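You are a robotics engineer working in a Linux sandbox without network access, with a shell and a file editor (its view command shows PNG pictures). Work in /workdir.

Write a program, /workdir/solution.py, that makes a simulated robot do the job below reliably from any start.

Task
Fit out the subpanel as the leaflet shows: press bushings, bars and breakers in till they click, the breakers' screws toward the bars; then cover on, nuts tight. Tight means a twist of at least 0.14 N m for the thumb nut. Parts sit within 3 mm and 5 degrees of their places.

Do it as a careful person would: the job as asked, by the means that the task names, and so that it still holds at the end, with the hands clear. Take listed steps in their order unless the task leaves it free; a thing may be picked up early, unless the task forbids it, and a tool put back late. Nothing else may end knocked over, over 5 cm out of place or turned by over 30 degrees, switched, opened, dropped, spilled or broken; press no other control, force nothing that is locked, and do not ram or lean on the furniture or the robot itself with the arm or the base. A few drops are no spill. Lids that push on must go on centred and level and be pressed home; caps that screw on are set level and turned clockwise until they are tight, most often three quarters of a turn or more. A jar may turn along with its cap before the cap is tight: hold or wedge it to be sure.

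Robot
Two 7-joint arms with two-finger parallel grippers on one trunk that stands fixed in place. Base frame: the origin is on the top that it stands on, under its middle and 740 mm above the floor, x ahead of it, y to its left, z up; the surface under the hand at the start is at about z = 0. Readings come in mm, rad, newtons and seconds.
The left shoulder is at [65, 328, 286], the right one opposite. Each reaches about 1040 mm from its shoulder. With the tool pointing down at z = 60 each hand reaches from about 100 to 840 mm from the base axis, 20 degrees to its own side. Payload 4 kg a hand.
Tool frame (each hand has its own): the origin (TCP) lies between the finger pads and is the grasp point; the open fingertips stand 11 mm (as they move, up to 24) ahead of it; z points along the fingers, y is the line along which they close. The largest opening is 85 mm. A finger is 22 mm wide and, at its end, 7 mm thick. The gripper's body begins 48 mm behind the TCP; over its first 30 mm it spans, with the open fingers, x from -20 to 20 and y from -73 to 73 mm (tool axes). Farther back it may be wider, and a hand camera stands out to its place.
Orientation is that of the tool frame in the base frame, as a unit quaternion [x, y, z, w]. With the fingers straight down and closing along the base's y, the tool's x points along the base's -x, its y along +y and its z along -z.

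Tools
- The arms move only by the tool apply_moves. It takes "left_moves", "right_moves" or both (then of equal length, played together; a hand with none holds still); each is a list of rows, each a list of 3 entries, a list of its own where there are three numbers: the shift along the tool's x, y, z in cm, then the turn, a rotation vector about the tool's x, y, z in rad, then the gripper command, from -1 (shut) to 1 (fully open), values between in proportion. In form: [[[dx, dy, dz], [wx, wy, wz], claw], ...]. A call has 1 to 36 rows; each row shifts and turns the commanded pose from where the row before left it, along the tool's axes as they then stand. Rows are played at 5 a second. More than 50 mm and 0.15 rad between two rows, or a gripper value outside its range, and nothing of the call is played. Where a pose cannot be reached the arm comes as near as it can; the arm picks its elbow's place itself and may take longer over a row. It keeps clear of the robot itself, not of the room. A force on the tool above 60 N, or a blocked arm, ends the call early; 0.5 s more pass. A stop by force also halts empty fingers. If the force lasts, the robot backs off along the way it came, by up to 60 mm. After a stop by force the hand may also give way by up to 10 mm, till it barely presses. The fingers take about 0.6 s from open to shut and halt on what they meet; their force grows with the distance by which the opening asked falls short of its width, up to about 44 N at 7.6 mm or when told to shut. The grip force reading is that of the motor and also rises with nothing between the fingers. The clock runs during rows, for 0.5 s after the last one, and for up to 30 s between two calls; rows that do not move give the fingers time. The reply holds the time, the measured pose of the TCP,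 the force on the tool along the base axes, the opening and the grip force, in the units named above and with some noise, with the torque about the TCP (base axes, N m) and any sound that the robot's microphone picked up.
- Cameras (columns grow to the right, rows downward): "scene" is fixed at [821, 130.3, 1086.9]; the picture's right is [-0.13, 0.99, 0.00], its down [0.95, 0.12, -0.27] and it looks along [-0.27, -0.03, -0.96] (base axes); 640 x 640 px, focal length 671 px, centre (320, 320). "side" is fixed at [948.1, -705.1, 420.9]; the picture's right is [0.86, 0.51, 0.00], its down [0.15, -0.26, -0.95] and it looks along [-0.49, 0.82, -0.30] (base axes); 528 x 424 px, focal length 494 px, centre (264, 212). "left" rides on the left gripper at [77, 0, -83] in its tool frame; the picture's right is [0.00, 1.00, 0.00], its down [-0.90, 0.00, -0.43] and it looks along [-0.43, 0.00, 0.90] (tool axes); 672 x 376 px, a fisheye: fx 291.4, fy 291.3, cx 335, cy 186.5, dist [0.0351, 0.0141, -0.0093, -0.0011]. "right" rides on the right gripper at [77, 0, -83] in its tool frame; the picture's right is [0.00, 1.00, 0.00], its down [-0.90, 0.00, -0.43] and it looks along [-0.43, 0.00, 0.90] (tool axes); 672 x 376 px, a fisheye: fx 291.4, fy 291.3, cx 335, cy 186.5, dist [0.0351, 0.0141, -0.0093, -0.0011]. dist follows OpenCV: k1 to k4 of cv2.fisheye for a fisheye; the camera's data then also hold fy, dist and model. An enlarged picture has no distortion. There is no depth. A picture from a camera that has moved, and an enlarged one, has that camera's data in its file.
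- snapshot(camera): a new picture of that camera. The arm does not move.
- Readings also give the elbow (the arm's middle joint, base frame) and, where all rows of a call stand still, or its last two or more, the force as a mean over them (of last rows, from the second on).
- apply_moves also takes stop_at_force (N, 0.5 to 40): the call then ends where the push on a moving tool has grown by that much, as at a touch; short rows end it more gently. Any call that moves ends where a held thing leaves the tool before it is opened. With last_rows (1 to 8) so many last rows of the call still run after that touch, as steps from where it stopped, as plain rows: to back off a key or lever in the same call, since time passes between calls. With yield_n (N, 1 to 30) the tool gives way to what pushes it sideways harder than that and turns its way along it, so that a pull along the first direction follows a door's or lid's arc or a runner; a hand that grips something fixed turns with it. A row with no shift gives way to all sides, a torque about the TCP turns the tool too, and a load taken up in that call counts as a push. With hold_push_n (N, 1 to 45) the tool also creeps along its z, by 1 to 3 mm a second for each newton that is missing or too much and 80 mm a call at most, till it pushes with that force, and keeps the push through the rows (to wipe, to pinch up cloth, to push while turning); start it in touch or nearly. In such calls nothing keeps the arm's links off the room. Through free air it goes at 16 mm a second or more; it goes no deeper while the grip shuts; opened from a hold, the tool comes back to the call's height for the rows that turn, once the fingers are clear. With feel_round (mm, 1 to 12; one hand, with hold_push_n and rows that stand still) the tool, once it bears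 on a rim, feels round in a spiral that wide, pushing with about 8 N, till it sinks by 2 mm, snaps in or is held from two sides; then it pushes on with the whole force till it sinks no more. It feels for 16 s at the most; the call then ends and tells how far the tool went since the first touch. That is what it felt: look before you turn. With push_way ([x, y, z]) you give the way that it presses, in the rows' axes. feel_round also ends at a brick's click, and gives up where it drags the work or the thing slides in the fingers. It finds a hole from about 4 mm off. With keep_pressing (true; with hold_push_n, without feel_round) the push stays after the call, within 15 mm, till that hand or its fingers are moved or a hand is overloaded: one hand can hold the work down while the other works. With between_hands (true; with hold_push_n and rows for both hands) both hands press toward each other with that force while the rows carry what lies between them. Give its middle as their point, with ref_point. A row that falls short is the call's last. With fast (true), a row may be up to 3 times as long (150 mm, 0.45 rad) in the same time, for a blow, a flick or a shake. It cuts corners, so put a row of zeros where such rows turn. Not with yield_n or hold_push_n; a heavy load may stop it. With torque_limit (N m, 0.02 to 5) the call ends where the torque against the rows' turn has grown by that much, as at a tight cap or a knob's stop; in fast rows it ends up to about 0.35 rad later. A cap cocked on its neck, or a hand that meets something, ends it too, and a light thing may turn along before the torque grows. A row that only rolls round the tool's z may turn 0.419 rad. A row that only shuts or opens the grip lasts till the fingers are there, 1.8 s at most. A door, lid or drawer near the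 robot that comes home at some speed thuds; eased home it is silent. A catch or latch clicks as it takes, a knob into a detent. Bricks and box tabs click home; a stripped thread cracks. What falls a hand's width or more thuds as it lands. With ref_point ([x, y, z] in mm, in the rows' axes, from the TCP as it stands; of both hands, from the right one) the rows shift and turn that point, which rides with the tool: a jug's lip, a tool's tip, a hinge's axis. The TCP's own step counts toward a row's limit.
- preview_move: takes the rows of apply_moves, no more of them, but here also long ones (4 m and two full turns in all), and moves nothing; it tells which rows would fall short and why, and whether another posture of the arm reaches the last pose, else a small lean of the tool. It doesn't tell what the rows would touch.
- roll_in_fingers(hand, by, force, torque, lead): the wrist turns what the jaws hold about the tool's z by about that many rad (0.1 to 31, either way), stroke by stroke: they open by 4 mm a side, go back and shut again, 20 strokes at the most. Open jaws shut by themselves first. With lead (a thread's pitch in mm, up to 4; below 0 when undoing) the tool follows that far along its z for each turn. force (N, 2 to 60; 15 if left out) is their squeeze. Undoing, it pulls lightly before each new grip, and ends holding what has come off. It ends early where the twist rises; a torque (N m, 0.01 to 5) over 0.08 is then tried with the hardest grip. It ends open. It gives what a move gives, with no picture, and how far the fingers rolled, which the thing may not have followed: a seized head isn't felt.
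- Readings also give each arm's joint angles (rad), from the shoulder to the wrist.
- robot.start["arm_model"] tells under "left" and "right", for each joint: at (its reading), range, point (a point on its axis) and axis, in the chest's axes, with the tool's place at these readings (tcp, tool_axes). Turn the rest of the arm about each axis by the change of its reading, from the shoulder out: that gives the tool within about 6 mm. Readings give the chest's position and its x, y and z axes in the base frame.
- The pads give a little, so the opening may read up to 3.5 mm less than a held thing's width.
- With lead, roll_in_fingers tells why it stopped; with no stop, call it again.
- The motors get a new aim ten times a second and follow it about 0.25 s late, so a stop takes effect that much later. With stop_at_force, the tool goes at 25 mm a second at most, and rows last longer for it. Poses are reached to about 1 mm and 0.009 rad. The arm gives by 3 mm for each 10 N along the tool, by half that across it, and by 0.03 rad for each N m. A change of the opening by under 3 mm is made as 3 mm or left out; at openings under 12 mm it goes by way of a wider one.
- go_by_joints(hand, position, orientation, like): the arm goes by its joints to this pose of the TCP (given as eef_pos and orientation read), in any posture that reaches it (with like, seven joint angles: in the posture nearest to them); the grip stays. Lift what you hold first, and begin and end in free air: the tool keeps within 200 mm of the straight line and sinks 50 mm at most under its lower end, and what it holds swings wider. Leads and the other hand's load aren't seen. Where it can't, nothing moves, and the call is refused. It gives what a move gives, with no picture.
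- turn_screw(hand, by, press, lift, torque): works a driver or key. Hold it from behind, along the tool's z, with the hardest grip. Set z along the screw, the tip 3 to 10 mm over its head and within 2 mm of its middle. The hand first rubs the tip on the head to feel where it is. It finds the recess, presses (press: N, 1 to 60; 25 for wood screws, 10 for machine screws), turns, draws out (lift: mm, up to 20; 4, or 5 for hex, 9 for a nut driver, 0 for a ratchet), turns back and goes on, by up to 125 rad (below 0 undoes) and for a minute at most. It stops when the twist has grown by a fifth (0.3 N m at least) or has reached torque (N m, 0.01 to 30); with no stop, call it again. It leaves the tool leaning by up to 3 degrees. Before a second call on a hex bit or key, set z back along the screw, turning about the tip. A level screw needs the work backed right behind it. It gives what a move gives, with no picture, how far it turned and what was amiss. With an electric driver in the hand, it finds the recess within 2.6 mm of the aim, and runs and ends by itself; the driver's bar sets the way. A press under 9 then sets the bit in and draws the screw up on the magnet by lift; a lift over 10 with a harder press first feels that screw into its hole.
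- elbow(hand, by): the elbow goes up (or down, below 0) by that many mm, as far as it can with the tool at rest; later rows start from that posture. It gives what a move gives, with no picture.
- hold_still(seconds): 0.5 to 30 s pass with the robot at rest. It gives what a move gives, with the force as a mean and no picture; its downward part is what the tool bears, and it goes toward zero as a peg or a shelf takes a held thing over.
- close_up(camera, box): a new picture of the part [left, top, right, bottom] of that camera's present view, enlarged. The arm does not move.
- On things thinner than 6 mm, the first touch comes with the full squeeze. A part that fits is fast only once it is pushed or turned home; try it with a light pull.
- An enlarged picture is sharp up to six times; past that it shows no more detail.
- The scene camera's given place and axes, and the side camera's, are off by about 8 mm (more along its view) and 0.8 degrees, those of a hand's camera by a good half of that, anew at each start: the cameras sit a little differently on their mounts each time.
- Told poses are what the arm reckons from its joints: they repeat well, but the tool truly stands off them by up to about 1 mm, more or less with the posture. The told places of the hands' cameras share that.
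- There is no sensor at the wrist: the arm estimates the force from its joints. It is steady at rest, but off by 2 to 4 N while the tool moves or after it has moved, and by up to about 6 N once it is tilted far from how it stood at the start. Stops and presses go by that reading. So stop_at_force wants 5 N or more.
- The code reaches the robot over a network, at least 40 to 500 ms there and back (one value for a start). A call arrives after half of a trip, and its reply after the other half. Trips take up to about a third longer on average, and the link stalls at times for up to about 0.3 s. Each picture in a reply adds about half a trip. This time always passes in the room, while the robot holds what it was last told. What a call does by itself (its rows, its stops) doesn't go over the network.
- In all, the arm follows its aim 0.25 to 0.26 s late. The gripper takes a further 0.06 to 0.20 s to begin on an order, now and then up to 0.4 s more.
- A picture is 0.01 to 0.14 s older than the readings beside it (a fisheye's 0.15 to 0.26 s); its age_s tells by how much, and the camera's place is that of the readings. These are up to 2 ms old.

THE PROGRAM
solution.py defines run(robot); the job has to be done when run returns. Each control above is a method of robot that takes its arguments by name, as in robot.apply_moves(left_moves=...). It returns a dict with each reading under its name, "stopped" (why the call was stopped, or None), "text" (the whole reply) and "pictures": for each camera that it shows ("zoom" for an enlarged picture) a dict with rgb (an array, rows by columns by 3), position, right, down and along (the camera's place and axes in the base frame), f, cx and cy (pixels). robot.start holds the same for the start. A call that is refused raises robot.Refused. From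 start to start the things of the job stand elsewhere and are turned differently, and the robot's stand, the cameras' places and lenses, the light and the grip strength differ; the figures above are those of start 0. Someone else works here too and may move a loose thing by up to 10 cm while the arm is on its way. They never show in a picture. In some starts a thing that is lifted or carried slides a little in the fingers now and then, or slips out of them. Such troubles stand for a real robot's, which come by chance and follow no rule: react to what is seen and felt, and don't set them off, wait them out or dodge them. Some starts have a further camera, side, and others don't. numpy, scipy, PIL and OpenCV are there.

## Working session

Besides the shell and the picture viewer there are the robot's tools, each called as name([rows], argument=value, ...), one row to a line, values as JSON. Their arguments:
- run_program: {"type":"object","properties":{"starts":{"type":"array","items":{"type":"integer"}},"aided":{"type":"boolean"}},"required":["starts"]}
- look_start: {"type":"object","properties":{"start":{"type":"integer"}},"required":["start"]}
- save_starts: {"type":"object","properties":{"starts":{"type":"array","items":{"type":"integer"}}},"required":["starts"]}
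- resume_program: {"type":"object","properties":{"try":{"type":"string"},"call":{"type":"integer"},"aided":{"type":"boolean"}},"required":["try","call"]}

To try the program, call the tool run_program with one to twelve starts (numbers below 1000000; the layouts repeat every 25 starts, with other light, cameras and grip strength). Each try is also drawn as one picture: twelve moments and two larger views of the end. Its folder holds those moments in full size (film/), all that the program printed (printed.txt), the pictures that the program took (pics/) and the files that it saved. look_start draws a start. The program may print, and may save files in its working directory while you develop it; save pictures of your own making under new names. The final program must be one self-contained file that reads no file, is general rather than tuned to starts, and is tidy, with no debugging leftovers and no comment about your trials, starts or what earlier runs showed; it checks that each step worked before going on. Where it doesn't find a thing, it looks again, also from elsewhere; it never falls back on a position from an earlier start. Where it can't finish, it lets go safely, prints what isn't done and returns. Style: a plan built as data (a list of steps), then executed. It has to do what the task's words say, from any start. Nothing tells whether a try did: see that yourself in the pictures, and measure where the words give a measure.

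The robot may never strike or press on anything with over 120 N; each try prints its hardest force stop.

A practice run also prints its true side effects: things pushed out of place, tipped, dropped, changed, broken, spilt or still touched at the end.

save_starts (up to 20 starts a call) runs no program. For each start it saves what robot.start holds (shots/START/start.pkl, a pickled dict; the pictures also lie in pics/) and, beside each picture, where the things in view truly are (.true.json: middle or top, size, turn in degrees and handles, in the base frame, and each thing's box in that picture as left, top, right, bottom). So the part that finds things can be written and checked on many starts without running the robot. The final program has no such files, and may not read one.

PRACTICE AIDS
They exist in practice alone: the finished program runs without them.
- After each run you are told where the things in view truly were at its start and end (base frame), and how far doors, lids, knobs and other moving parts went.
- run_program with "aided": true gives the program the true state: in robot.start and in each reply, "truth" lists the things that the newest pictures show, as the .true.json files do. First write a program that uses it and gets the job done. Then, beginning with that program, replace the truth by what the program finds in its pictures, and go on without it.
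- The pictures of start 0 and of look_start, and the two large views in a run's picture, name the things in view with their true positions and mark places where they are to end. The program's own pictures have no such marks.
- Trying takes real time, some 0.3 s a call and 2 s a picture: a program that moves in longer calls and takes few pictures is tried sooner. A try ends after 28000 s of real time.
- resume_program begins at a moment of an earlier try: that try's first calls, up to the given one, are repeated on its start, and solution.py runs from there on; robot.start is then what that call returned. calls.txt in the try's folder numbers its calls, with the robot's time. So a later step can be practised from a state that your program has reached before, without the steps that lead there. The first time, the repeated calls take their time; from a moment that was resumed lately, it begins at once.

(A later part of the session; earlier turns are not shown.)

```bash
cd /workdir/dev; cat src/d_arms.py src/h_planning.py
```

```text
# ---------------------------------------------------------------- the arms

HANDS = ("left", "right")
OTHER = {"left": "right", "right": "left"}
SIDE = {"left": 1, "right": -1}
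ROW_MM, ROW_RAD, HIGH, LINK_RADIUS, STIFFNESS = 45.0, 0.14, 350.0, 48.0, 2.7


class Arm:
    """The joints of one arm: where they put the tool, and how they follow it."""

    def __init__(self, start, hand):
        model = start["arm_model"][hand]
        chest = pose(start["chest position"], np.array(start["chest axes"]).T)
        self.zero, self.range = np.array(model["at"]), np.array(model["range"])
        self.points, self.axes = carry(chest, model["point"]), unit(np.array(model["axis"])) @ chest[:3, :3].T
        self.tool = chest @ pose(model["tcp"], turn(turn_of(np.array(model["tool_axes"]).T)))
        self.twists = np.zeros((7, 4, 4))
        for twist, point, axis in zip(self.twists, self.points, self.axes):
            twist[:3, :3] = np.cross(np.eye(3), axis)
            twist[:3, 3] = -twist[:3, :3] @ point
        self.squares = self.twists @ self.twists
        self.shoulder = np.r_[self.points[0, :2], self.points[1, 2]]

    def chain(self, angles):
        """The tool's frame, and a point and the direction of each joint's axis."""
        change = (angles - self.zero)[:, None, None]
        moves = np.eye(4) + np.sin(change) * self.twists + (1 - np.cos(change)) * self.squares
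        for k in range(1, 7):
            moves[k] = moves[k - 1] @ moves[k]
        points = (moves[:, :3, :3] @ self.points[..., None])[..., 0] + moves[:, :3, 3]
        return moves[6] @ self.tool, points, (moves[:, :3, :3] @ self.axes[..., None])[..., 0]

    def follow(self, angles, goal, raise_elbow=False, rounds=4):
        """The joint angles after the tool has gone to the goal, or None if it does not get there."""
        angles = np.array(angles, float)
        for _ in range(rounds):
            tool, points, axes = self.chain(angles)
            error = np.r_[(goal[:3, 3] - tool[:3, 3]) / 1000, cv2.Rodrigues(goal[:3, :3] @ tool[:3, :3].T)[0].ravel()]
            if np.abs(error).max() < 2e-3 and not (raise_elbow and abs(angles[2]) > 0.03):
                return angles
            arms = (tool[:3, 3] - points) / 1000
            linear = axes[:, [1, 2, 0]] * arms[:, [2, 0, 1]] - axes[:, [2, 0, 1]] * arms[:, [1, 2, 0]]
            rates = np.vstack([linear.T, axes.T] + [np.eye(7)[2]] * raise_elbow)
            error = np.r_[error, [-angles[2]] * raise_elbow]
            change = rates.T @ np.linalg.solve(rates @ rates.T + 1e-5 * np.eye(len(rates)), error)
            angles += change * min(1.0, 0.5 / (np.abs(change).max() + 1e-9))
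        return None

    def slack(self, angles):
        """How far the joints are from their ends and the elbow from being straight."""
        return min((angles - self.range[:, 0]).min(), (self.range[:, 1] - angles).min(), angles[3] - 0.3)

    def posture(self, goal):
        """The joint angles that reach the goal with the elbow up, or None."""
        wrist = goal[:3, 3] - 309.5 * goal[:3, 2] - self.shoulder
        if not 235 < np.linalg.norm(wrist) < 730:
            return None
        angles = np.array([0, 0.5, 0, 1.5, 0, 1.1, 0])
        tool = self.chain(angles)[0]
        angles[0] = self.axes[0, 2] * (heading(wrist) - heading(tool[:3, 3] - self.shoulder))
        tool, _, axes = self.chain(angles)
        angles[6] = swing_and_twist(tool, goal)[1] * np.sign(axes[6] @ tool[:3, 2])
        angles = self.follow(angles, goal, True, 14)
        return None if angles is None else (angles + np.pi) % (2 * np.pi) - np.pi

    def links(self, angles):
        """Points along the upper arm and the forearm."""
        shoulder, elbow, wrist = self.chain(angles)[1][1::2]
        shares = np.arange(1, 8)[:, None] / 7
        return np.r_[shoulder + shares * (elbow - shoulder), elbow + shares * (wrist - elbow)]

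    def room(self, angles, obstacles):
        return np.sqrt((np.maximum(outside(self.links(angles), obstacles), 0) ** 2).sum(2).min()) - LINK_RADIUS


def swing_and_twist(start, goal):
    """The least turn that brings one z onto the other, and the roll about z that is then left."""
    swing = swing_between(start[:3, 2], goal[:3, 2])
    return swing, heading((turn(swing) @ start[:3, :3]).T @ goal[:3, 0])


def fingers_down(place, yaw):
    """The tool pointing down, with its x, the camera's side, toward `yaw`."""
    return pose(place, turn(Z * (yaw + np.pi)) @ FINGERS_DOWN)


def line(start, goal, step=ROW_MM):
    distance, angle = gap(start, goal)
    count = int(max(distance / step, angle / ROW_RAD)) + 1
    rotation = turn_of(inverse(start) @ goal)
    return [pose(start[:3, 3] + share * (goal - start)[:3, 3], start[:3, :3] @ turn(share * rotation))
            for share in np.arange(1, count + 1) / count]


def arc(start, goal, centre, height, bulge, long_way):
    """Up to a height, round the centre and down again; halfway it bulges upward and inward."""
    ends = [raised(frame, max(height, frame[2, 3])) for frame in (start, goal)]
    swing, twist = swing_and_twist(*ends)
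    twist -= long_way * 2 * np.pi * np.sign(twist)
    a, b = (np.r_[np.linalg.norm(p[:2] - centre[:2]), heading(p - centre), p[2]] for p in (ends[0][:3, 3], ends[1][:3, 3]))
    length = np.linalg.norm(np.abs(b - a) * [1, max(a[0], b[0]), 1] + 4 * bulge * np.array([0.5, 0, 1]))
    count = int(max(length / ROW_MM, np.hypot(np.linalg.norm(swing), twist) / ROW_RAD)) + 1
    frames = line(start, ends[0]) if ends[0][2, 3] > start[2, 3] else []
    for share in np.arange(1, count + 1) / count:
        radius, angle, z = a + share * (b - a) + 4 * share * (1 - share) * bulge * np.array([-0.5, 0, 1])
        frames.append(pose((centre[0] + radius * np.cos(angle), centre[1] + radius * np.sin(angle), z),
                           turn(share * swing) @ start[:3, :3] @ turn(share * twist * Z)))
    return frames + (line(ends[1], goal) if ends[1][2, 3] > goal[2, 3] else [])


class Trouble(Exception):
    """A step did not go as it should; it may work when tried afresh."""
    weight = 1


class Rig:
    """The robot's calls, in frames and millimetres.  `aims` are the frames that the tools were last sent to."""

    def __init__(self, robot):
        self.robot, self.reading = robot, robot.start
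        self.arms = {hand: Arm(robot.start, hand) for hand in HANDS}
        self.asked, self.clicks = {hand: 85.0 for hand in HANDS}, 0
        self.aims = {hand: self.tool(hand) for hand in HANDS}

    def call(self, name, **arguments):
        try:
            reply = getattr(self.robot, name)(**arguments)
        except self.robot.Refused as refusal:
            raise Trouble(f"{name} was refused: {refusal}") from None
        self.clicks += "snap" in reply["text"].partition("heard")[2]
        if "left_eef_pos" in reply:
            self.reading = reply
            if name != "elbow" and "hand" in arguments:
                self.aims[arguments["hand"]] = self.tool(arguments["hand"])
        return reply

    def tool(self, hand):
        return pose(self.reading[f"{hand}_eef_pos"], Rotation.from_quat(self.reading[f"{hand}_orientation"]).as_matrix())

    def joints(self, hand):
        return np.array(self.reading[f"{hand}_joint angles"])

    def width(self, hand):
        return self.reading[f"{hand}_grip_width"]

    def force(self, hand):
        return np.array(self.reading[f"{hand}_contact_force"])

    def blocks(self, hand):
        links = [np.r_[point, [LINK_RADIUS] * 3, np.eye(3).ravel()] for point in self.arms[hand].links(self.joints(hand))]
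        return np.r_[hand_shape(round(self.width(hand))).blocks(self.tool(hand)), links]

    def play(self, hand, frames, opening=None, **options):
        """Moves the tool through the frames; gives the last reply."""
        if opening is not None:
            self.asked[hand] = float(np.clip(opening, 0, 85))
        before, rows = self.aims[hand], []
        for frame in frames:
            step = inverse(before) @ frame
            rows.append([list(step[:3, 3] / 10), list(turn_of(step)), self.asked[hand] / 42.5 - 1])
            before = frame
        for first in range(0, len(rows), 36):
            reply = self.call("apply_moves", **{f"{hand}_moves": rows[first:first + 36]}, **options)
            if reply["stopped"]:
                break
        self.aims[hand] = self.tool(hand) if reply["stopped"] else before
        return reply

    def go(self, hand, goal, opening=None, step=ROW_MM, **options):
        return self.play(hand, line(self.aims[hand], goal, step), opening, **options)

    def grip(self, hand, opening):
        return self.play(hand, [self.aims[hand]], opening)

    def push(self, hand, force, **options):
        """Presses straight down; the arm gives, so its aim then lies deeper than the tool."""
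        aim = self.aims[hand]
        reply = self.play(hand, [aim] * 4, hold_push_n=force, push_way=list(-aim[2, :3]), **options)
        self.aims[hand] = shifted(self.tool(hand), -Z * max(0.0, self.force(hand)[2]) / STIFFNESS)
        return reply

    def by_joints(self, hand, goal, like):
        return self.call("go_by_joints", hand=hand, position=list(goal[:3, 3]), like=list(like),
                         orientation=list(Rotation.from_matrix(goal[:3, :3]).as_quat()))

    def route(self, hand, goal, body, obstacles):
        """The cheapest free way to the goal, as stretches between which the elbow is raised."""
        arm, start = self.arms[hand], self.aims[hand]
        at_ends = distances(np.r_[body(start), body(goal)], obstacles).min() - 2
        ways = [arc(start, goal, arm.shoulder, *options) for options in product((0, 190, 260, 350), (0, 90), (False, True))]
        for margin, frames in product((25, 14, 7), sorted(ways, key=len)):
            angles, stretches = self.joints(hand), [[]]
            checked = (frame for before, after in zip([start] + frames, frames) for frame in line(before, after, margin))
            if any(distances(body(frame), obstacles).min() < min(margin, at_ends) for frame in checked):
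                continue
            for before, frame in zip([start] + frames, frames):
                after = arm.follow(angles, frame)
                if (after is None or arm.slack(after) < 0.04 or abs(after[2] * np.sin(after[1])) > 0.5
                        or arm.room(after, obstacles) < 0):
                    angles = arm.follow(angles, before, True, 14)
                    after = None if angles is None else arm.follow(angles, frame)
                    stretches.append([])
                if after is None or arm.slack(after) < 0.03 or arm.room(after, obstacles) < 0:
                    break
                angles = after
                stretches[-1].append(frame)
            else:
                return stretches
        return None

    def travel(self, hand, goal, body, obstacles, opening=None):
        """Takes a free way to the goal; failing that, the arm changes its posture high above the bench."""
        stretches = self.route(hand, goal, body, obstacles)
        if stretches is None:
            start, high = (raised(frame, HIGH + 30) for frame in (self.tool(hand), goal))
            like = self.arms[hand].posture(high)
            if like is None:
                raise Trouble(f"the {hand} hand has no free way")
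            self.sure(self.go(hand, start))
            self.sure(self.by_joints(hand, high, like))
            stretches = self.route(hand, goal, body, obstacles)
            if stretches is None:
                raise Trouble(f"the {hand} hand has no free way down")
        for number, frames in enumerate(stretches):
            if number:
                self.call("elbow", hand=hand, by=300)
            if frames:
                self.sure(self.play(hand, frames, opening))
        self.settle(hand, goal, 2.0)

    def settle(self, hand, goal, within=0.5):
        """Lets the tool come to rest at the goal, and corrects what it still stands off."""
        for attempt in range(4):
            distance, angle = gap(self.tool(hand), goal)
            if max(distance, 80 * angle) < within * (1 + attempt / 3):
                return
            if attempt:
                self.aims[hand] = self.tool(hand)
            self.sure(self.go(hand, goal))
        if gap(self.tool(hand), goal)[0] > within + 2:
            self.aims[hand] = self.tool(hand)
            raise Trouble(f"the {hand} hand does not reach its aim")

    @staticmethod
    def sure(reply):
        if reply["stopped"]:
            raise Trouble(reply["stopped"])
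# ---------------------------------------------------------------- choosing grips

LOOK_BACK, HOVER, STANDOFF, STEEPEST = 90.0, 70.0, 50.0, 48 * DEG
EYE = (77, 0, -83)


@dataclass(eq=False)
class Grip:
    """The tool's frame in the frame of the part that it holds."""
    kind: Kind
    frame: np.ndarray
    width: float
    seats: bool
    cost: float = 0.0
    measured: bool = False

    def hand(self, tool, wider=0.0):
        return hand_shape(round(min(85, self.width + wider), 1)).blocks(tool)

    def part(self, tool):
        return Part(self.kind, tool @ inverse(self.frame))

    def body(self, tool):
        return np.r_[self.hand(tool), self.part(tool).blocks]


@lru_cache(None)
def grips(kind):
    """Every way to take a part of this kind without touching it elsewhere."""
    found, solid = [], kind.shape.blocks(np.eye(4))
    for clamp, step, side, back in product(kind.clamps, range(24), (1, -1), (0, 2.5, 5)):
        approach = turn(clamp.axis * step * 15 * DEG) @ (X if clamp.axis[2] else -Z)
        place = clamp.centre + approach * (clamp.depth - back - fingertip(clamp.width))
        frame = pose(place, np.c_[np.cross(side * clamp.axis, approach), side * clamp.axis, approach])
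        cost = 0.4 * back + 0.3 * min(step % 6, -step % 6) + 0.12 * abs(clamp.centre[0]) * clamp.seats
        grip = Grip(kind, frame, clamp.width, clamp.seats, cost)
        if back <= clamp.depth + 1 and distances(grip.hand(frame, 2), solid, 1).min() > -0.3:
            found.append(grip)
    return found


@dataclass(eq=False)
class Move:
    """Where a hand is to go with a grip, and how wide it opens there."""
    cost: float
    hand: str
    tool: np.ndarray
    grip: Grip
    wider: float = 0.0
    part: Part = None
    taker: Grip = None

    @property
    def opening(self):
        return min(85.0, self.grip.width + self.wider)


def cheapest(options, judge, enough, limit=np.inf):
    """The best of the first `enough` feasible moves; an option is a least cost and the judge's arguments."""
    moves = []
    for least, *arguments in sorted(options, key=lambda option: option[0]):
        if least >= limit or len(moves) == enough:
            break
        move = judge(*arguments)
        if move:
            move.cost += least
            moves.append(move)
            limit = min(limit, move.cost)
    return min(moves, key=lambda move: move.cost, default=None)


@lru_cache(None)
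def takers(grip):
    """The seating grips that another hand can take while this one holds, each with its cost."""
    given, found = np.concatenate([grip.hand(grip.frame)] + [grip.hand(backed(grip.frame, back), 12) for back in (0, 25)]), []
    for taker in grips(grip.kind):
        if taker.seats and taker.frame[2, 2] < -0.9 and taker.frame[:3, 2] @ grip.frame[:3, 2] < 0.55:
            room = distances(given, taker.hand(taker.frame), 10).min()
            for back in (0, 25, STANDOFF):
                if room > 2.5:
                    room = min(room, distances(grip.hand(grip.frame), taker.hand(backed(taker.frame, back), 14), 10).min())
            if room > 2.5:
                found.append((taker.cost + 6 * tilt_of(taker.frame) + tightness(room, 10), taker))
    return found


def tightness(room, wanted):
    return 3 * max(0.0, 1 - room / wanted) ** 2


def hidden(points, tool, screens):
    """The share of the points that the camera on the tool cannot see."""
    return np.any([shape.hides(frame, carry(tool, EYE), points) for shape, frame, _ in screens], 0).mean()


class Planner:
    """Plans how a part gets to its seat, for the bench as it now stands.  `failures` are tool frames to avoid."""

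    def __init__(self, rig, world, step, failures, without=None):
        self.rig, self.world, self.step, self.failures = rig, world, step, failures
        self.obstacles, self.seat = world.obstacles(without), world.panel @ step.seat
        self.seating, self.handing, self.setting_down, self.free_spots = (
            lru_cache(None)(method) for method in (self.seating, self.handing, self.setting_down, self.free_spots))

    def strain(self, hand, *tools):
        """The cost of the arm's postures for these frames, the first of which is where it works."""
        arm, slack, room = self.rig.arms[hand], 1.0, 30.0
        for tool in tools:
            angles = arm.posture(tool)
            if angles is None:
                return None
            slack, room = min(slack, arm.slack(angles)), min(room, arm.room(angles, self.obstacles))
            if slack < 0.12 or room < 6:
                return None
        failed = sum(distance < 15 and angle < 0.4 for distance, angle in (gap(tools[0], tool) for tool in self.failures))
        return tightness(slack, 0.6) + 2 * tightness(room, 30) + 3 * failed ** 2

    def detour(self, hand, tool):
        distance, angle = gap(self.rig.tool(hand), tool)
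        return 0.001 * distance + 0.15 * angle + 0.6 * (distance > 130 or angle > 0.2)

    def looking(self, place):
        """The move that shows the place to a hand's camera, or None."""
        ring, screens = place + circle(0, 0, 22, 0, 8), self.world.screens()

        def judge(hand, tool):
            strain = self.strain(hand, tool, shifted(tool, Z * 40))
            if strain is None or distances(hand_shape(85).blocks(tool), self.obstacles).min() < 30:
                return None
            return Move(strain + 3 * hidden(ring, tool, screens), hand, tool, None)

        options = []
        for hand, yaw, lean, distance in product(HANDS, range(0, 360, 30), (0, -20, 20), (240, 320)):
            tool = self.world.cameras.aim(hand, place, distance, yaw * DEG, lean * DEG)
            options.append((self.detour(hand, tool) + abs(lean) / 40 + distance / 160, hand, tool))
        return cheapest(options, judge, 20)

    def lowering(self, hand, grip, tool, least):
        """The move that brings a held part straight down to the tool's frame and lets it go, or None."""
        for wider in (10, 6):
            stations = [grip.hand(shifted(tool, Z * up), more) for up in (0, 15, 35) for more in (0, wider)]
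            room = distances(np.concatenate(stations), self.obstacles, 4).min()
            if room > (1.5 if wider > 6 else least):
                strain = self.strain(hand, tool, shifted(tool, Z * HOVER))
                return None if strain is None else Move(strain + tightness(room, 4), hand, tool, grip, wider)
        return None

    def seating(self, hand, grip):
        if not grip.seats or grip.kind is not self.step.kind or tilt_of(grip.frame) > self.step.steepest:
            return None
        tools = [self.seat @ same @ grip.frame for same in grip.kind.symmetries]
        return cheapest([(6 * tilt_of(tool) + self.detour(hand, tool), tool) for tool in tools],
                        lambda tool: self.lowering(hand, grip, tool, -2.0 if grip.measured else 0.5), 6)

    def retaking(self):
        """The move that would grip a part which lies on the seat, or None."""
        options = [(grip.cost + 6 * tilt_of(grip.frame), hand, grip) for hand, grip in product(HANDS, grips(self.step.kind))]
        return cheapest(options, self.seating, 8)

    def handing(self, hand, grip):
        """The move that offers the part to the other hand, which can then seat it; or None."""
        def judge(taker):
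            seating = self.seating(OTHER[hand], taker)
            move = self.meeting(hand, grip, taker) if seating else None
            if move:
                move.cost += seating.cost - 6 * tilt_of(taker.frame)
            return move

        return cheapest(takers(grip), judge, 4) if grip.kind is self.step.kind else None

    def meeting(self, hand, grip, taker):
        """Where two hands with these grips can meet, low over the board and beside the panel."""
        across = unit(grip.frame[:3, 2] - taker.frame[:3, 2])
        down = unit(grip.frame[:3, 2] + taker.frame[:3, 2] + 1e-3 * np.cross(across, taker.frame[:3, 1]))
        down = unit(down - across * (down @ across))

        def judge(place, yaw):
            way = turn(Z * yaw) @ Y * -SIDE[hand]
            frame = pose(place, np.c_[-Z, way, np.cross(-Z, way)] @ np.c_[down, across, np.cross(down, across)].T)
            giver, receiver = (frame @ pose(-grip.kind.shape.middle) @ each.frame for each in (grip, taker))
            if distances(np.r_[grip.body(giver), taker.hand(receiver, 14)], self.obstacles, 20).min() < 20:
                return None
            strains = (self.strain(hand, giver, backed(giver, 70)), self.strain(OTHER[hand], receiver, backed(receiver, STANDOFF)))
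            return None if None in strains else Move(sum(strains), hand, giver, grip, 12, taker=taker)

        places = [(cost + rise / 100, carry(self.world.bench, (x, y, 120 + rise))) for rise in (0, 50) for cost, x, y in (
            (0, 230, -70), (0.2, 230, 30), (0.3, -240, -40), (0.6, 60, -160), (0.7, -80, -160), (2, 0, 0))]
        return cheapest([(cost + abs(yaw), place, yaw) for cost, place in places for yaw in (0, -0.45, 0.45)], judge, 3, 3.0)

    def free_spots(self, kind):
        """Places on the board with room all round and within easy reach, each with its cost."""
        spots = np.array(list(product(np.arange(-310, 311, 20), np.arange(-170, 71, 20), [0])), float)
        spots, half = carry(self.world.bench, spots), 0.75 * kind.shape.radius
        cubes = np.c_[spots + Z * 35, np.tile([half, half, 30, *self.world.bench[:3, :3].ravel()], (len(spots), 1))]
        rooms = distances(cubes, np.r_[self.world.stand, self.obstacles[len(self.world.stand) + len(BENCH.boxes):]], 45)
        reaches = np.min([np.linalg.norm((spots - arm.shoulder)[:, :2], axis=1) for arm in self.rig.arms.values()], 0)
        costs = [tightness(room, 40) + max(0, abs(reach - 480) - 110) / 30 for room, reach in zip(rooms, reaches)]
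        chosen = []
        for k in np.argsort(costs):
            if rooms[k] > 4 and all(np.linalg.norm(spots[k] - spot) > 70 for _, spot in chosen):
                chosen.append((costs[k], spots[k]))
        return chosen[:8]

    def setting_down(self, hand, grip):
        """The move that lays the part on a free spot, or None.

        It is set upright if the grip allows; else it is laid across the arm, where a leaning hand gets at it best.
        """
        kind, options = grip.kind, []
        for (number, (rest, _)), (cost, spot) in product(enumerate(kind.rests), self.free_spots(kind)):
            outward = unit((spot - self.rig.arms[hand].shoulder) * [1, 1, 0])
            for frame in turned_about(kind.shape, rest, spot + Z * 3, 30 * DEG):
                tool, lying = frame @ grip.frame, 3 * bool(number) + 2 * abs(frame[:3, 2] @ outward)
                if tilt_of(tool) < STEEPEST:
                    options.append((cost + lying + tilt_of(tool) + self.detour(hand, tool), tool))
        return cheapest(options, lambda tool: self.lowering(hand, grip, tool, 1.0), 3)

    def sequels(self, grip):
        """The ways to go on from a grip, each with its least cost."""
        if grip.kind is not self.step.kind:
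            return [(0, self.setting_down)]
        tilt = tilt_of(grip.frame)
        ways = [(16 + 6 * (tilt > STEEPEST), self.setting_down), (4, self.handing)]
        return ways + [(2 * tilt, self.seating)] * bool(grip.seats and tilt <= self.step.steepest)

    def picking(self, parts, hands=HANDS):
        """The best move to take one of the parts, or None."""
        around = {part: self.world.obstacles(part) for part in parts}
        screens = {part: self.world.screens(part) for part in parts}

        @lru_cache(None)
        def access(part, grip, same):
            """The cost of getting the fingers to the grip and how much wider they open for it; or None."""
            tool = part.frame @ part.kind.aliases[same] @ grip.frame
            if distances(grip.hand(tool, 9), around[part], 1).min() < 0.7:
                return None
            rooms = {wider: distances(np.concatenate([grip.hand(tool)] + [
                grip.hand(backed(tool, back), wider) for back in (0, 18, 45, LOOK_BACK)]), around[part], 5).min() for wider in (16, 9)}
            cost, wider = min((tightness(room, 5) + (wider < 16), wider) for wider, room in rooms.items())
            cost += 3 * hidden(part.corners + Z * 3, backed(tool, LOOK_BACK), screens[part])
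            return (cost, wider) if rooms[wider] > 0.7 else None

        def judge(part, grip, same, hand, tool, sequel):
            way_in = access(part, grip, same)
            strain = way_in and self.strain(hand, tool, backed(tool, LOOK_BACK), shifted(tool, Z * 80))
            after = None if strain is None else sequel(hand, grip)
            return after and Move(way_in[0] + strain + after.cost, hand, tool, grip, way_in[1], part)

        options = []
        for part in parts:
            for same, grip in product(range(len(part.kind.aliases)), grips(part.kind)):
                tool = part.frame @ part.kind.aliases[same] @ grip.frame
                if tilt_of(tool) < STEEPEST:
                    cost = grip.cost + 2 * tilt_of(tool) + 8 * max(0, 0.55 - part.score)
                    options += [(cost + least + self.detour(hand, tool), part, grip, same, hand, tool, sequel)
                                for hand, (least, sequel) in product(hands, self.sequels(grip))]
        return cheapest(options, judge, 60)

    def next_pick(self):
        """The move to take a part for the step, one that has dropped into the panel first, or else one in its way."""
        seats = [self.world.panel @ step.seat for step in PLAN if step.kind is self.step.kind and step is not self.step]
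        wanted = [part for part in self.world.loose
                  if part.kind is self.step.kind and not any(part.lies_on(seat, 7) for seat in seats)]
        strays = [part for part in wanted if self.world.over_panel(part.corners).any()]
        nearby = [part for part in self.world.loose if part.kind.clamps and part.kind.small and part not in wanted
                  and not self.world.over_panel(part.middle) and any(part.distance(other) < 25 for other in wanted)]
        return self.picking(strays) or self.picking(wanted) or self.picking(nearby)
```

```bash
cd /workdir/dev; cat x_dev.py x_drop.py brief.sh rp.py; wc ../runs/022_*/log.txt; ls ../runs/022_start15; cat ../runs/022_start15/printed.txt | head -60
```

```text
# ---- dev hooks
import sys, time, pickle, traceback, builtins
np.set_printoptions(precision=1,suppress=True,linewidth=200)
LOG=open('log.txt','w',buffering=1); REC=open('rec.pkl','wb'); JOB=[None]; N=[0]; T0=time.time()
def log(*a): builtins.print(*a,file=LOG)
def now(): return JOB[0].rig.reading['time_s'] if JOB[0] else 0
def print(*a): log('PRINT',*a); builtins.print('%.0f #%d'%(now(),N[0]),str(' '.join(map(str,a)))[:130])
def slim(x): return {k:({c:{a:b for a,b in p.items() if a!='rgb'} for c,p in v.items()} if k=='pictures' else v) for k,v in x.items()}
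class Proxy:
    def __init__(s,r): s.r=r; s.start=r.start; s.Refused=r.Refused; pickle.dump(('start',0,r.start),REC)
    def __getattr__(s,name):
        def f(**k):
            N[0]+=1
            try: x=getattr(s.r,name)(**k)
            except s.Refused as e: log('  #%d REFUSED'%N[0],name,e); raise
            pickle.dump(('reply',N[0],name,slim(x),k),REC); REC.flush()
            h='left' if 'left_moves' in k else 'right' if 'right_moves' in k else k.get('hand')
            if h:
                ex=[l for l in x['text'].splitlines() if not l.startswith(('left','right','chest','time_s','truth','stops so'))]
                o={a:b for a,b in k.items() if a in('stop_at_force','hold_push_n','feel_round','by','torque_limit')}
                log('  #%d %.0f %s %s n%d'%(N[0],x['time_s'],h[0],name[:5],len(k.get(h+'_moves',[]))),o or '',np.array(x[h+'_eef_pos']),'F',np.array(x[h+'_contact_force']),'w',x[h+'_grip_width'],' | '.join(ex).replace('the force on the tool changed by as much as asked','touch')[:200])
            return x
        return f
def state():
    j=JOB[0]; W=j.world
    return dict(loose=[(p.kind.name,p.frame,p.score) for p in W.loose],ghosts=list(W.ghosts),leads=[(p.kind.name,p.frame,p.score) for p in W.leads],lifted=[k.name for k in W.lifted],unfound={k.name:n for k,n in j.unfound.items()},clicks=j.rig.clicks,seats=[(k.name,s) for k,s in W.seats],panel=W.panel,bench=W.bench,mounts=dict(j.cameras.mounts),
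      held={h:(g.kind.name,g.frame,g.width,g.seats) for h,g in j.held.items()},step=j.step and j.step.name,failures=list(j.failures),asked=dict(j.rig.asked),reading=slim(j.rig.reading))
def show(p):
    f=inverse(JOB[0].world.bench)@p.frame
    return '%s %s up%s yaw%.0f s%.2f'%(p.kind.name[:6],p.middle.round(),(10*f[2,:3]).round().astype(int),heading(f[:3,0])/DEG,p.score)
def enc(a):
    return ('part',JOB[0].world.loose.index(a)) if isinstance(a,Part) and a in JOB[0].world.loose else ('lead',a.kind.name,a.frame,a.score) if isinstance(a,Part) else ('kind',a.name) if isinstance(a,Kind) else a if isinstance(a,(str,tuple,float,int)) else None
def hook(cls,name,after=None):
    f=getattr(cls,name)
    def g(self,*a,**k):
        n=N[0]; s=state(); pickle.dump(('state',n,name,[enc(x) for x in a],s),REC); t=time.process_time()
        try: r=f(self,*a,**k)
        except Trouble as e: log('@%d'%n,name,'TROUBLE',e); raise
        if after: log('@%d'%n,name,'cpu%.0f'%(time.process_time()-t),after(s,r,*a))
        return r
    setattr(cls,name,g)
def diff(a,b): v=as_six(inverse(a)@b); return '%s %s'%(v[:3],v[3:]/DEG)
def a_survey(s,r):
    W=JOB[0].world; old=[f for _,f,_ in s['loose']]; new=[p for p in W.loose if not any(gap(p.frame,f)[0]<1e-6 for f in old)]
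    gone=[show(Part(KINDS[n],f,c)) for n,f,c in s['loose'] if not any(gap(p.frame,f)[0]<1e-6 for p in W.loose)]
    return 'missing %s'%[k.name for k in KINDS.values() if W.missing(k)>0]+''.join('\n      new '+show(p) for p in new)+''.join('\n      gone '+p for p in gone)
hook(World,'survey',a_survey)
hook(World,'inspect',lambda s,r,h,p:show(p)+' moved '+diff(s['loose'][JOB[0].world.loose.index(p)][1],p.frame))
hook(World,'measure_panel',lambda s,r,*a:diff(JOB[0].world.bench,JOB[0].world.panel))
hook(World,'measure_stud',lambda s,r,*a:diff(JOB[0].world.bench,JOB[0].world.panel))
hook(Job,'examine',lambda s,r,h,k:'s%.2f %s %s'%(r.score,JOB[0].held[k].kind.name,diff(inverse(s['held'][k][1]),inverse(JOB[0].held[k].frame))))
hook(Job,'in_place',lambda s,r,h,p,*a:'%s %s'%(r,diff(JOB[0].world.panel@JOB[0].step.seat,p.frame)))
hook(Job,'lower',lambda s,r,h,t,b:'%.1f'%JOB[0].height_over(h,t))
hook(World,'discover',lambda s,r,h,p:'lead '+show(p)+' -> '+'; '.join(show(q)+'*'*(q in JOB[0].world.loose) for q in r))
hook(World,'hints',lambda s,r,k:'; '.join(map(show,r)))
hook(Job,'hunt',lambda s,r,K:' '.join('%s:%d'%(k.name,JOB[0].world.missing(k)) for k in K))
hook(Job,'retake',lambda s,r:r and 'RETAKEN')
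hook(Planner,'next_pick',lambda s,m:m and '%s w%d tilt%.0f cost%.1f %s'%(m.hand,m.grip.width,tilt_of(m.tool)/DEG,m.cost,show(m.part)))
hook(Job,'let_go',lambda s,r,*a:'off '+diff(JOB[0].world.panel@JOB[0].step.seat,pose(r.frame[:3,3],JOB[0].world.panel[:3,:3]))[:-16])
_al=Cameras.align
def align(self,h,a,b): r=_al(self,h,a,b); log('align',h,len(b),as_six(self.mounts[h])*[1,1,1,1e3,1e3,1e3],r[:3,3]); return r
Cameras.align=align
for _n in('hand_over','set_down','recover','bring_home'): hook(Job,_n)
_init=Job.__init__
def init(self,r): _init(self,r); JOB[0]=self
Job.__init__=init
_fit=Job.fit_part
def fit_part(self,st): log('=== %s at %.0f s, #%d, real %.0f'%(st.name,now(),N[0],time.time()-T0)); pickle.dump(('state',N[0],'step',[st.name],state()),REC); _fit(self,st)
Job.fit_part=fit_part
_run=run
def run(robot):
    try: _run(Proxy(robot))
    except Exception: log(traceback.format_exc()); builtins.print(traceback.format_exc()[-500:])
    REC.flush()
# ---- dev: lets go of parts on purpose, to practise finding them again
import zlib
RNG=[None]; PLANNED={}; P_DROP=0.5
def drop_now(j,hand):
    r=j.rig; w=r.width(hand); log('DROP',j.held[hand].kind.name,show(j.held[hand].part(r.tool(hand))))
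    r.grip(hand,min(85,w+14)); r.play(hand,[r.aims[hand]]*3); r.rise=None; r.go(hand,shifted(r.aims[hand],Z*RNG[0].choice([45]))); r.grip(hand,0)
    raise Trouble('dropped on purpose')
def due(j,phase):
    if RNG[0] is None: RNG[0]=np.random.default_rng(zlib.crc32(j.rig.robot.start['pictures']['scene']['rgb'].tobytes()))
    if j.step not in PLANNED: PLANNED[j.step]=RNG[0].choice(['lift','way','hover','low'],p=[.3,.25,.25,.2]) if RNG[0].random()<(P_DROP if j.step.kind.small else .7) else None
    if PLANNED[j.step]==phase: PLANNED[j.step]=None; return True
_pick=Job.pick
def pick(j,m):
    _pick(j,m); h=m.hand
    if due(j,'lift'): drop_now(j,h)
Job.pick=pick
_hover=Job.hover
def hover(j,h):
    if due(j,'way'):
        m=j.planner().seating(h,j.held[h]); g=shifted(m.tool,Z*HOVER); st=j.rig.route(h,g,j.held[h].body,np.r_[j.world.obstacles(),j.rig.blocks(OTHER[h])])
        if st and st[0]: j.rig.play(h,st[0][:max(1,int(len(st[0])*RNG[0].uniform(.3,.95)))])
        drop_now(j,h)
    m=_hover(j,h)
    if due(j,'hover'): drop_now(j,h)
    if due(j,'low'): j.rig.go(h,shifted(m.tool,j.world.panel[:3,:3]@j.step.aside+Z*(j.step.above+RNG[0].uniform(0,15))),step=10); drop_now(j,h)
    return m
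Job.hover=hover
# one line per try: touches (L), pushes (p), clicks (*), troubles (T)
for d in $*; do echo -n "$(basename $d): "; awk '/^===/{printf "|%s%s", $2,substr($3,1,1)} /lower cpu/{printf " %s",$4} /hold_push_n/{match($0,/hold_push_n.: [0-9]+/); p=substr($0,RSTART+14,RLENGTH-14)} /snap/{printf " p%s*",p; p=""} /in_place/{printf " (%s)",$4} /^PRINT/{printf " T"} END{print ""}' $d/log.txt; done
"""Replays recorded moments: job=at(run,n,name) gives a Job whose robot answers with the recorded replies from call n+1."""
from lib import *
import lib
np.set_printoptions(precision=1)
_C={}
def rec(run):
    if run not in _C:
        R=records(f'../runs/{run}/rec.pkl'); _C[run]=(R[0][2],{r[1]:r for r in R if r[0]=='reply'},[r for r in R if r[0]=='state'])
    return _C[run]
@lru_cache(None)
def files(run):
    R=rec(run)[1]; ns=[n for n in R if R[n][3].get('pictures')]
    fs=sorted(glob.glob(f'../runs/{run}/pics/*.png'),key=lambda f:int(os.path.basename(f).split('_')[0])); fs=[f for f in fs if int(os.path.basename(f).split('_')[0])]
    return dict(zip(ns,fs[-len(ns):] if len(fs)>len(ns)+1 else fs))
def reply(run,n):
    x=dict(rec(run)[1][n][3]); x['pictures']={c:dict(p,rgb=np.array(Image.open(files(run)[n]).convert('RGB'))) for c,p in x.get('pictures',{}).items()}
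    return x
class Replay:
    class Refused(Exception): pass
    def __init__(s,run,n): s.run,s.n,s.start=run,n,rec(run)[0]
    def __getattr__(s,name):
        def f(**k):
            s.n+=1; assert rec(s.run)[1][s.n][2]==name,(name,s.n); return reply(s.run,s.n)
        return f
def moments(run,name): return [r[1] for r in rec(run)[2] if r[2]==name]
def at(run,n,name):
    _,_,_,args,s=[r for r in rec(run)[2] if r[1]==n and r[2]==name][-1]; j=Job(Replay(run,n)); W=j.world
    W.loose=[Part(KINDS[k],f,c) for k,f,c in s['loose']]; W.ghosts=list(s['ghosts']); W.seats=[(KINDS[k],f) for k,f in s['seats']]; W.panel,W.bench=s['panel'],s['bench']
    j.cameras.mounts.update(s['mounts']); j.held={h:Grip(KINDS[k],f,w,st) for h,(k,f,w,st) in s['held'].items()}
    j.step=next((p for p in PLAN if p.name==s['step']),None); j.failures=list(s['failures']); j.rig.asked=dict(s['asked']); j.rig.reading=s['reading']
    W.leads=[Part(KINDS[k],f,c) for k,f,c in s.get('leads',[])]; W.lifted={KINDS[k] for k in s.get('lifted',[])}; j.rig.clicks=s.get('clicks',0)
    j.args=[Part(KINDS[a[1]],a[2],a[3]) if isinstance(a,tuple) and a[0]=='lead' else W.loose[a[1]] if isinstance(a,tuple) and a[0]=='part' else KINDS[a[1]] if isinstance(a,tuple) and a[0]=='kind' else a for a in args]
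    look=j.cameras.look; j.views=[]
    j.cameras.look=lambda *a:(j.views.append(look(*a)),j.views[-1])[1]
    return j
def diff(a,b): v=as_six(inverse(a)@b); return '%s %s'%(v[:3],v[3:]/DEG)
  1205  17447  86504 ../runs/022_start14/log.txt
  1394  20207  99777 ../runs/022_start15/log.txt
  1134  17173  84615 ../runs/022_start2/log.txt
   918  13669  67665 ../runs/022_start20/log.txt
  4651  68496 338561 total
calls.txt
film
film.png
log.txt
pics
printed.txt
rec.pkl
solution.py
165 #65 bushing 1: the left hand shut to 0.0 mm, not on the bushing
230 #96 bushing 1: dropped on purpose
318 #158 bushing 2: dropped on purpose
387 #209 bushing 3: dropped on purpose
499 #274 neutral bar: dropped on purpose
620 #348 ground bar: dropped on purpose
682 #374 ground bar: the ground bar lies otherwise than it seemed
742 #402 ground bar: the left hand shut to 0.0 mm, not on the ground bar
869 #448 ground bar: the right hand shut to 0.0 mm, not on the ground bar
943 #478 ground bar: the left hand shut to 0.0 mm, not on the ground bar
1029 #513 ground bar: the right hand shut to 0.0 mm, not on the ground bar
1098 #544 ground bar: the right hand shut to 4.8 mm, not on the ground bar
1153 #565 ground bar: the nut lies otherwise than it seemed
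1213 #591 ground bar: the left hand shut to 3.2 mm, not on the ground bar
1282 #629 ground bar: the ground bar sits badly in the left hand
1383 #692 60 A breaker in slot 1: dropped on purpose
1516 #769 20 A breaker in slot 3: dropped on purpose
1677 #870 15 A breaker in slot 5: dropped on purpose
1737 #911 15 A breaker in slot 5: the 15 A breaker did not click
1811 #962 30 A breaker in slot 6: dropped on purpose
2003 #1075 15 A breaker in slot 8: dropped on purpose
2085 #1127 cover: dropped on purpose
2179 #1179 thumb nut 1: dropped on purpose
2498 #1255 thumb nut 2: the nut lies otherwise than it seemed
2532 #1275 thumb nut 2: the left hand has no free way down
2563 #1291 thumb nut 2: the left hand shut to 0.0 mm, not on the nut
2684 #1348 thumb nut 2: no nut can be taken
2717 #1361 thumb nut 2: no nut can be taken
2775 #1386 thumb nut 2: no nut can be taken
2814 #1406 thumb nut 2: go_by_joints was refused: it found no way there; nothing moved
2856 #1430 thumb nut 2: no nut can be taken
2910 #1449 thumb nut 2: no nut can be taken
2958 #1474 thumb nut 2: no nut can be taken
3006 #1497 thumb nut 2: go_by_joints was refused: it found no way there; nothing moved
3055 #1525 thumb nut 2: no nut can be taken
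3079 #1528 Not done: thumb nut 2
```

```bash
cd /workdir/dev; head -60 ../runs/022_start2/printed.txt; echo; head -50 ../runs/022_start20/printed.txt
```

```text
302 #70 bushing 1: the left hand has no free way
928 #193 bushing 2: the left hand has no free way
1594 #321 bushing 3: the left hand has no free way
1712 #355 bushing 3: dropped on purpose
1803 #408 neutral bar: stopped in row 4 (left hand): the held thing left the tool; the commanded pose is now the measured one
1927 #481 ground bar: stopped in row 4 (left hand): the held thing left the tool; the commanded pose is now the measured one
1996 #520 ground bar: dropped on purpose
2072 #571 60 A breaker in slot 1: stopped in row 5 (left hand): the held thing left the tool; the commanded pose is now the measured one
2310 #719 15 A breaker in slot 5: dropped on purpose
2435 #792 30 A breaker in slot 6: stopped in row 4 (left hand): the held thing left the tool; the commanded pose is now the measured one
2506 #834 30 A breaker in slot 6: dropped on purpose
2611 #870 30 A breaker in slot 6: the right hand shut to 0.0 mm, not on the 30 A breaker
2670 #892 30 A breaker in slot 6: the left hand shut to 0.0 mm, not on the 30 A breaker
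2747 #919 30 A breaker in slot 6: the left hand shut to 0.0 mm, not on the 30 A breaker
3090 #1010 20 A breaker in slot 7: dropped on purpose
3252 #1093 15 A breaker in slot 8: dropped on purpose
3381 #1167 cover: dropped on purpose
3759 #1258 thumb nut 2: dropped on purpose
3997 #1297 The subpanel is fitted out.

257 #133 bushing 3: dropped on purpose
287 #157 bushing 3: stopped in row 6 (right hand): the held thing left the tool; the commanded pose is now the measured one
513 #286 ground bar: dropped on purpose
593 #339 60 A breaker in slot 1: dropped on purpose
975 #550 15 A breaker in slot 5: stopped in row 4 (right hand): the held thing left the tool; the commanded pose is now the measured one
1190 #670 20 A breaker in slot 7: dropped on purpose
1300 #738 15 A breaker in slot 8: dropped on purpose
1924 #889 The subpanel is fitted out.
```

```bash
cd /workdir/dev; grep -v '^  #' ../runs/022_start2/log.txt | head -80 | cut -c1-260
```

```text
align left 3 [ 0.4  1.9  9.6  5.5  9.5 -0.4] [448.2  45.1  13.6]
align right 3 [ 3.9  0.1  0.5 -3.2 -9.7 -1.9] [448.2  45.9  14.2]
=== bushing 1 at 81 s, #35, real 128
@35 survey cpu25 missing ['20 A breaker']
      new cover [ 284. -147.   37.] up[ 0  0 10] yaw90 s0.80
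      new 60 A b [633. 292.  47.] up[ 0  0 10] yaw-0 s0.77
      new 15 A b [537. 197.  47.] up[ 0  0 10] yaw-0 s0.80
      new 15 A b [697. 191.  26.] up[10  0  0] yaw169 s0.78
      new 15 A b [760. 274.  20.] up[10 -2  0] yaw-1 s0.69
      new 30 A b [599. 118.  26.] up[10  0  0] yaw-86 s0.55
      new 20 A b [556. 348.  21.] up[10  2 -2] yaw89 s0.55
      new neutra [742.  58.  21.] up[ 0 10 -1] yaw137 s0.65
      new ground [804. 167.  21.] up[ 0 10 -1] yaw154 s0.80
      new bushin [ 408. -245.   22.] up[ 0  0 10] yaw-5 s0.80
      new bushin [ 497. -175.   22.] up[ 0  0 10] yaw1 s0.74
      new bushin [655.  -2.  22.] up[ 0  0 10] yaw-1 s0.70
      new nut [597. -19.  19.] up[ 0  0 10] yaw-0 s0.65
      new nut [548. -46.  19.] up[ 0  0 10] yaw-0 s0.62
      new leafle [274. 215. 133.] up[0 8 5] yaw0 s0.42
      new tray [295. 471.  13.] up[ 0  0 10] yaw80 s0.41
@44 hints cpu172 20 A b [-40. -21.  39.] up[-3  9 -3] yaw-139 s0.41; 20 A b [684. 499.  34.] up[-5  5 -7] yaw179 s0.39; 20 A b [719. 466.  33.] up[ 5 -3 -8] yaw-0 s0.37
@65 discover cpu34 lead 20 A b [-40. -21.  39.] up[-3  9 -3] yaw-139 s0.41 -> 20 A b [25.  8. 34.] up[ 5 -6 -6] yaw-145 s0.38; 20 A b [-11.  -7.  33.] up[ 5 -4 -8] yaw-124 s0.35; 20 A b [-21. -55.  29.] up[-7 -1 -7] yaw117 s0.34; 20 A b [28. 23. 79.] up[-4  9 
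@44 hunt TROUBLE the left hand has no free way
PRINT bushing 1: the left hand has no free way
=== bushing 1 at 353 s, #73, real 717
@73 survey cpu10 missing ['20 A breaker']
@82 hints cpu162 20 A b [-29. -20.  39.] up[-3  9 -4] yaw-139 s0.42; 20 A b [684. 499.  34.] up[-5  5 -7] yaw179 s0.39; 20 A b [-134.   11.   35.] up[ 0 -7 -7] yaw32 s0.38
@103 discover cpu31 lead 20 A b [-29. -20.  39.] up[-3  9 -4] yaw-139 s0.42 -> 20 A b [-33.  -5.  32.] up[-5  3 -8] yaw-134 s0.41; 20 A b [-33.  -6.  32.] up[-5  3 -8] yaw-135 s0.41; 20 A b [55. 75. 46.] up[-1  9  4] yaw81 s0.39; 20 A b [21. 77. 28.] up[-8 -1 
@112 discover cpu26 lead 20 A b [684. 499.  34.] up[-5  5 -7] yaw179 s0.39 -> 20 A b [692. 505.  35.] up[ -1  -3 -10] yaw-177 s0.42; 20 A b [643. 388.  40.] up[-5  8 -3] yaw-4 s0.56; 20 A b [623. 404.  32.] up[ 5  3 -8] yaw-179 s0.56*; 20 A b [694. 503.  31.] 
@82 hunt cpu221 20 A breaker:0
@117 retake cpu0 None
@117 next_pick cpu3 right w28 tilt0 cost5.4 bushin [ 497. -175.   22.] up[ 0  0 10] yaw1 s0.74
@120 inspect cpu0 bushin [ 498. -174.   22.] up[ 0  0 10] yaw1 s0.80 moved [ 1.2  0.1 -0. ] [-0.   0.  -0.6]
@130 examine cpu0 s0.53 bushing [-0.3  0.8  0.7] [-0.1  0.2 -0. ]
@131 measure_panel cpu0 [0.  0.4 0.4] [-0.   0.1  0. ]
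@135 lower cpu0 0.7
@138 let_go cpu0 off [ 0.3 -0.3 
=== bushing 2 at 673 s, #142, real 1422
@145 survey cpu7 missing ['20 A breaker']
      gone 20 A b [623. 404.  32.] up[ 5  3 -8] yaw-179 s0.56
@156 discover cpu21 lead 20 A b [623. 404.  32.] up[ 5  3 -8] yaw-179 s0.56 -> 20 A b [642. 423.  32.] up[ 5 -1 -9] yaw179 s0.45; 20 A b [625. 439.  32.] up[-5  0 -9] yaw1 s0.46; 20 A b [694. 426.  34.] up[ -2  -1 -10] yaw89 s0.44
@161 hints cpu151 20 A b [532. -29.  48.] up[  2  -1 -10] yaw91 s0.43; 20 A b [-40. -20.  39.] up[-3  9 -3] yaw-139 s0.41; 20 A b [684. 499.  34.] up[-5  5 -7] yaw179 s0.39
@182 discover cpu20 lead 20 A b [532. -29.  48.] up[  2  -1 -10] yaw91 s0.43 -> 20 A b [505.  11.  74.] up[  2   1 -10] yaw90 s0.44; 20 A b [ 619. -100.   34.] up[-5  6 -6] yaw88 s0.42
@188 discover cpu31 lead 20 A b [-40. -20.  39.] up[-3  9 -3] yaw-139 s0.41 -> 20 A b [25.  8. 35.] up[-5  6 -6] yaw35 s0.36; 20 A b [25. 14. 38.] up[-2  8 -5] yaw39 s0.35; 20 A b [-11.  -7.  32.] up[ 5 -3 -8] yaw-123 s0.34; 20 A b [94. 87. 31.] up[-7  3 -6] y
@154 hunt TROUBLE the left hand has no free way
PRINT bushing 2: the left hand has no free way
=== bushing 2 at 977 s, #196, real 2066
@196 survey cpu10 missing ['20 A breaker']
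@206 discover cpu30 lead 20 A b [623. 404.  32.] up[ 5  3 -8] yaw-179 s0.56 -> 20 A b [633. 401.  35.] up[ 1 -3 -9] yaw-177 s0.41; 20 A b [622. 440.  32.] up[-4  1 -9] yaw-0 s0.45; 20 A b [620. 438.  32.] up[-3  1 -9] yaw0 s0.44; 20 A b [675. 407.  33.] up[ 4 
@212 hints cpu165 20 A b [-40. -20.  39.] up[-3  9 -2] yaw-139 s0.41; 20 A b [-134.   11.   34.] up[ 0 -7 -7] yaw31 s0.39; 20 A b [684. 499.  34.] up[-5  5 -7] yaw179 s0.39
@233 discover cpu23 lead 20 A b [-40. -20.  39.] up[-3  9 -2] yaw-139 s0.41 -> 20 A b [-33.  -6.  32.] up[-5  3 -8] yaw-134 s0.37; 20 A b [-33.  -6.  32.] up[-5  3 -8] yaw-135 s0.41; 20 A b [24. 83. 26.] up[ 9  2 -4] yaw12 s0.34
@238 discover cpu29 lead 20 A b [-134.   11.   34.] up[ 0 -7 -7] yaw31 s0.39 -> 15 A b [-84.   3.  47.] up[-1  8  6] yaw74 s0.35; 20 A b [-15.  46.  46.] up[-9  5 -2] yaw128 s0.42; 20 A b [12. 53. 28.] up[-8  3 -4] yaw135 s0.45; 20 A b [14. 32. 26.] up[-8  2 -
@247 discover cpu18 lead 20 A b [684. 499.  34.] up[-5  5 -7] yaw179 s0.39 -> 20 A b [697. 501.  33.] up[ 1  4 -9] yaw4 s0.45; 20 A b [623. 404.  32.] up[ 5  3 -8] yaw-179 s0.57*; 20 A b [695. 502.  34.] up[-1 -4 -9] yaw-176 s0.45
@205 hunt cpu266 20 A breaker:0
@251 retake cpu0 None
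@251 next_pick cpu2 right w28 tilt0 cost3.6 bushin [ 408. -245.   22.] up[ 0  0 10] yaw-5 s0.80
@254 inspect cpu0 bushin [ 409. -245.   22.] up[ 0  0 10] yaw-7 s0.83 moved [ 1.  -0.4 -0. ] [-0. -0. -2.]
@264 examine cpu1 s0.51 bushing [ 0.5  0.1 -0.1] [0.4 0.  0. ]
@265 measure_panel cpu0 [0.  0.5 0.3] [0.  0.1 0. ]
@269 lower cpu0 0.7
@272 let_go cpu0 off [ 0.6 -0.4 
=== bushing 3 at 1360 s, #276, real 2824
@279 survey cpu10 missing ['20 A breaker']
      gone 20 A b [623. 404.  32.] up[ 5  3 -8] yaw-179 s0.57
@290 discover cpu24 lead 20 A b [623. 404.  32.] up[ 5  3 -8] yaw-179 s0.57 -> 20 A b [641. 402.  34.] up[ 3 -3 -9] yaw-179 s0.44; 20 A b [676. 405.  34.] up[ 3  6 -8] yaw-93 s0.45; 20 A b [642. 422.  32.] up[ 5 -1 -9] yaw179 s0.45
@295 hints cpu156 20 A b [-40. -20.  39.] up[-3  9 -3] yaw-139 s0.42; 20 A b [684. 499.  34.] up[-5  5 -7] yaw179 s0.39; 20 A b [-134.   11.   35.] up[ 0 -7 -7] yaw32 s0.38
@316 discover cpu31 lead 20 A b [-40. -20.  39.] up[-3  9 -3] yaw-139 s0.42 -> 20 A b [24.  9. 34.] up[-5  6 -6] yaw35 s0.37; 20 A b [11. 17. 34.] up[ 3 -5 -8] yaw-132 s0.38; 20 A b [27. 23. 77.] up[-4  9  3] yaw46 s0.39; 20 A b [93. 89. 31.] up[-7  3 -7] yaw1
@288 hunt TROUBLE the left hand has no free way
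PRINT bushing 3: the left hand has no free way
=== bushing 3 at 1640 s, #324, real 3396
@324 survey cpu8 missing ['20 A breaker']
@336 discover cpu29 lead 20 A b [623. 404.  32.] up[ 5  3 -8] yaw-179 s0.57 -> 20 A b [621. 412.  34.] up[ 2  6 -8] yaw176 s0.40; 20 A b [681. 339.  23.] up[10 -1 -3] yaw-22 s0.54; 20 A b [620. 438.  32.] up[-3  1 -9] yaw0 s0.43; 20 A b [680. 411.  32.] up[ 4 
@333 hunt cpu29 20 A breaker:0
@341 retake cpu0 None
@341 next_pick cpu1 left w28 tilt0 cost4.1 bushin [655.  -2.  22.] up[ 0  0 10] yaw-1 s0.70
@342 inspect cpu2 bushin [655.  -5.  22.] up[ 0  0 10] yaw-31 s0.53 moved [-2.3 -2.1  0.2] [  0.2  -0.5 -30.7]
DROP bushing bushin [590.  33. 104.] up[ 0  0 10] yaw4 s0.00
@350 bring_home TROUBLE dropped on purpose
PRINT bushing 3: dropped on purpose
=== bushing 3 at 1718 s, #357, real 3590
```

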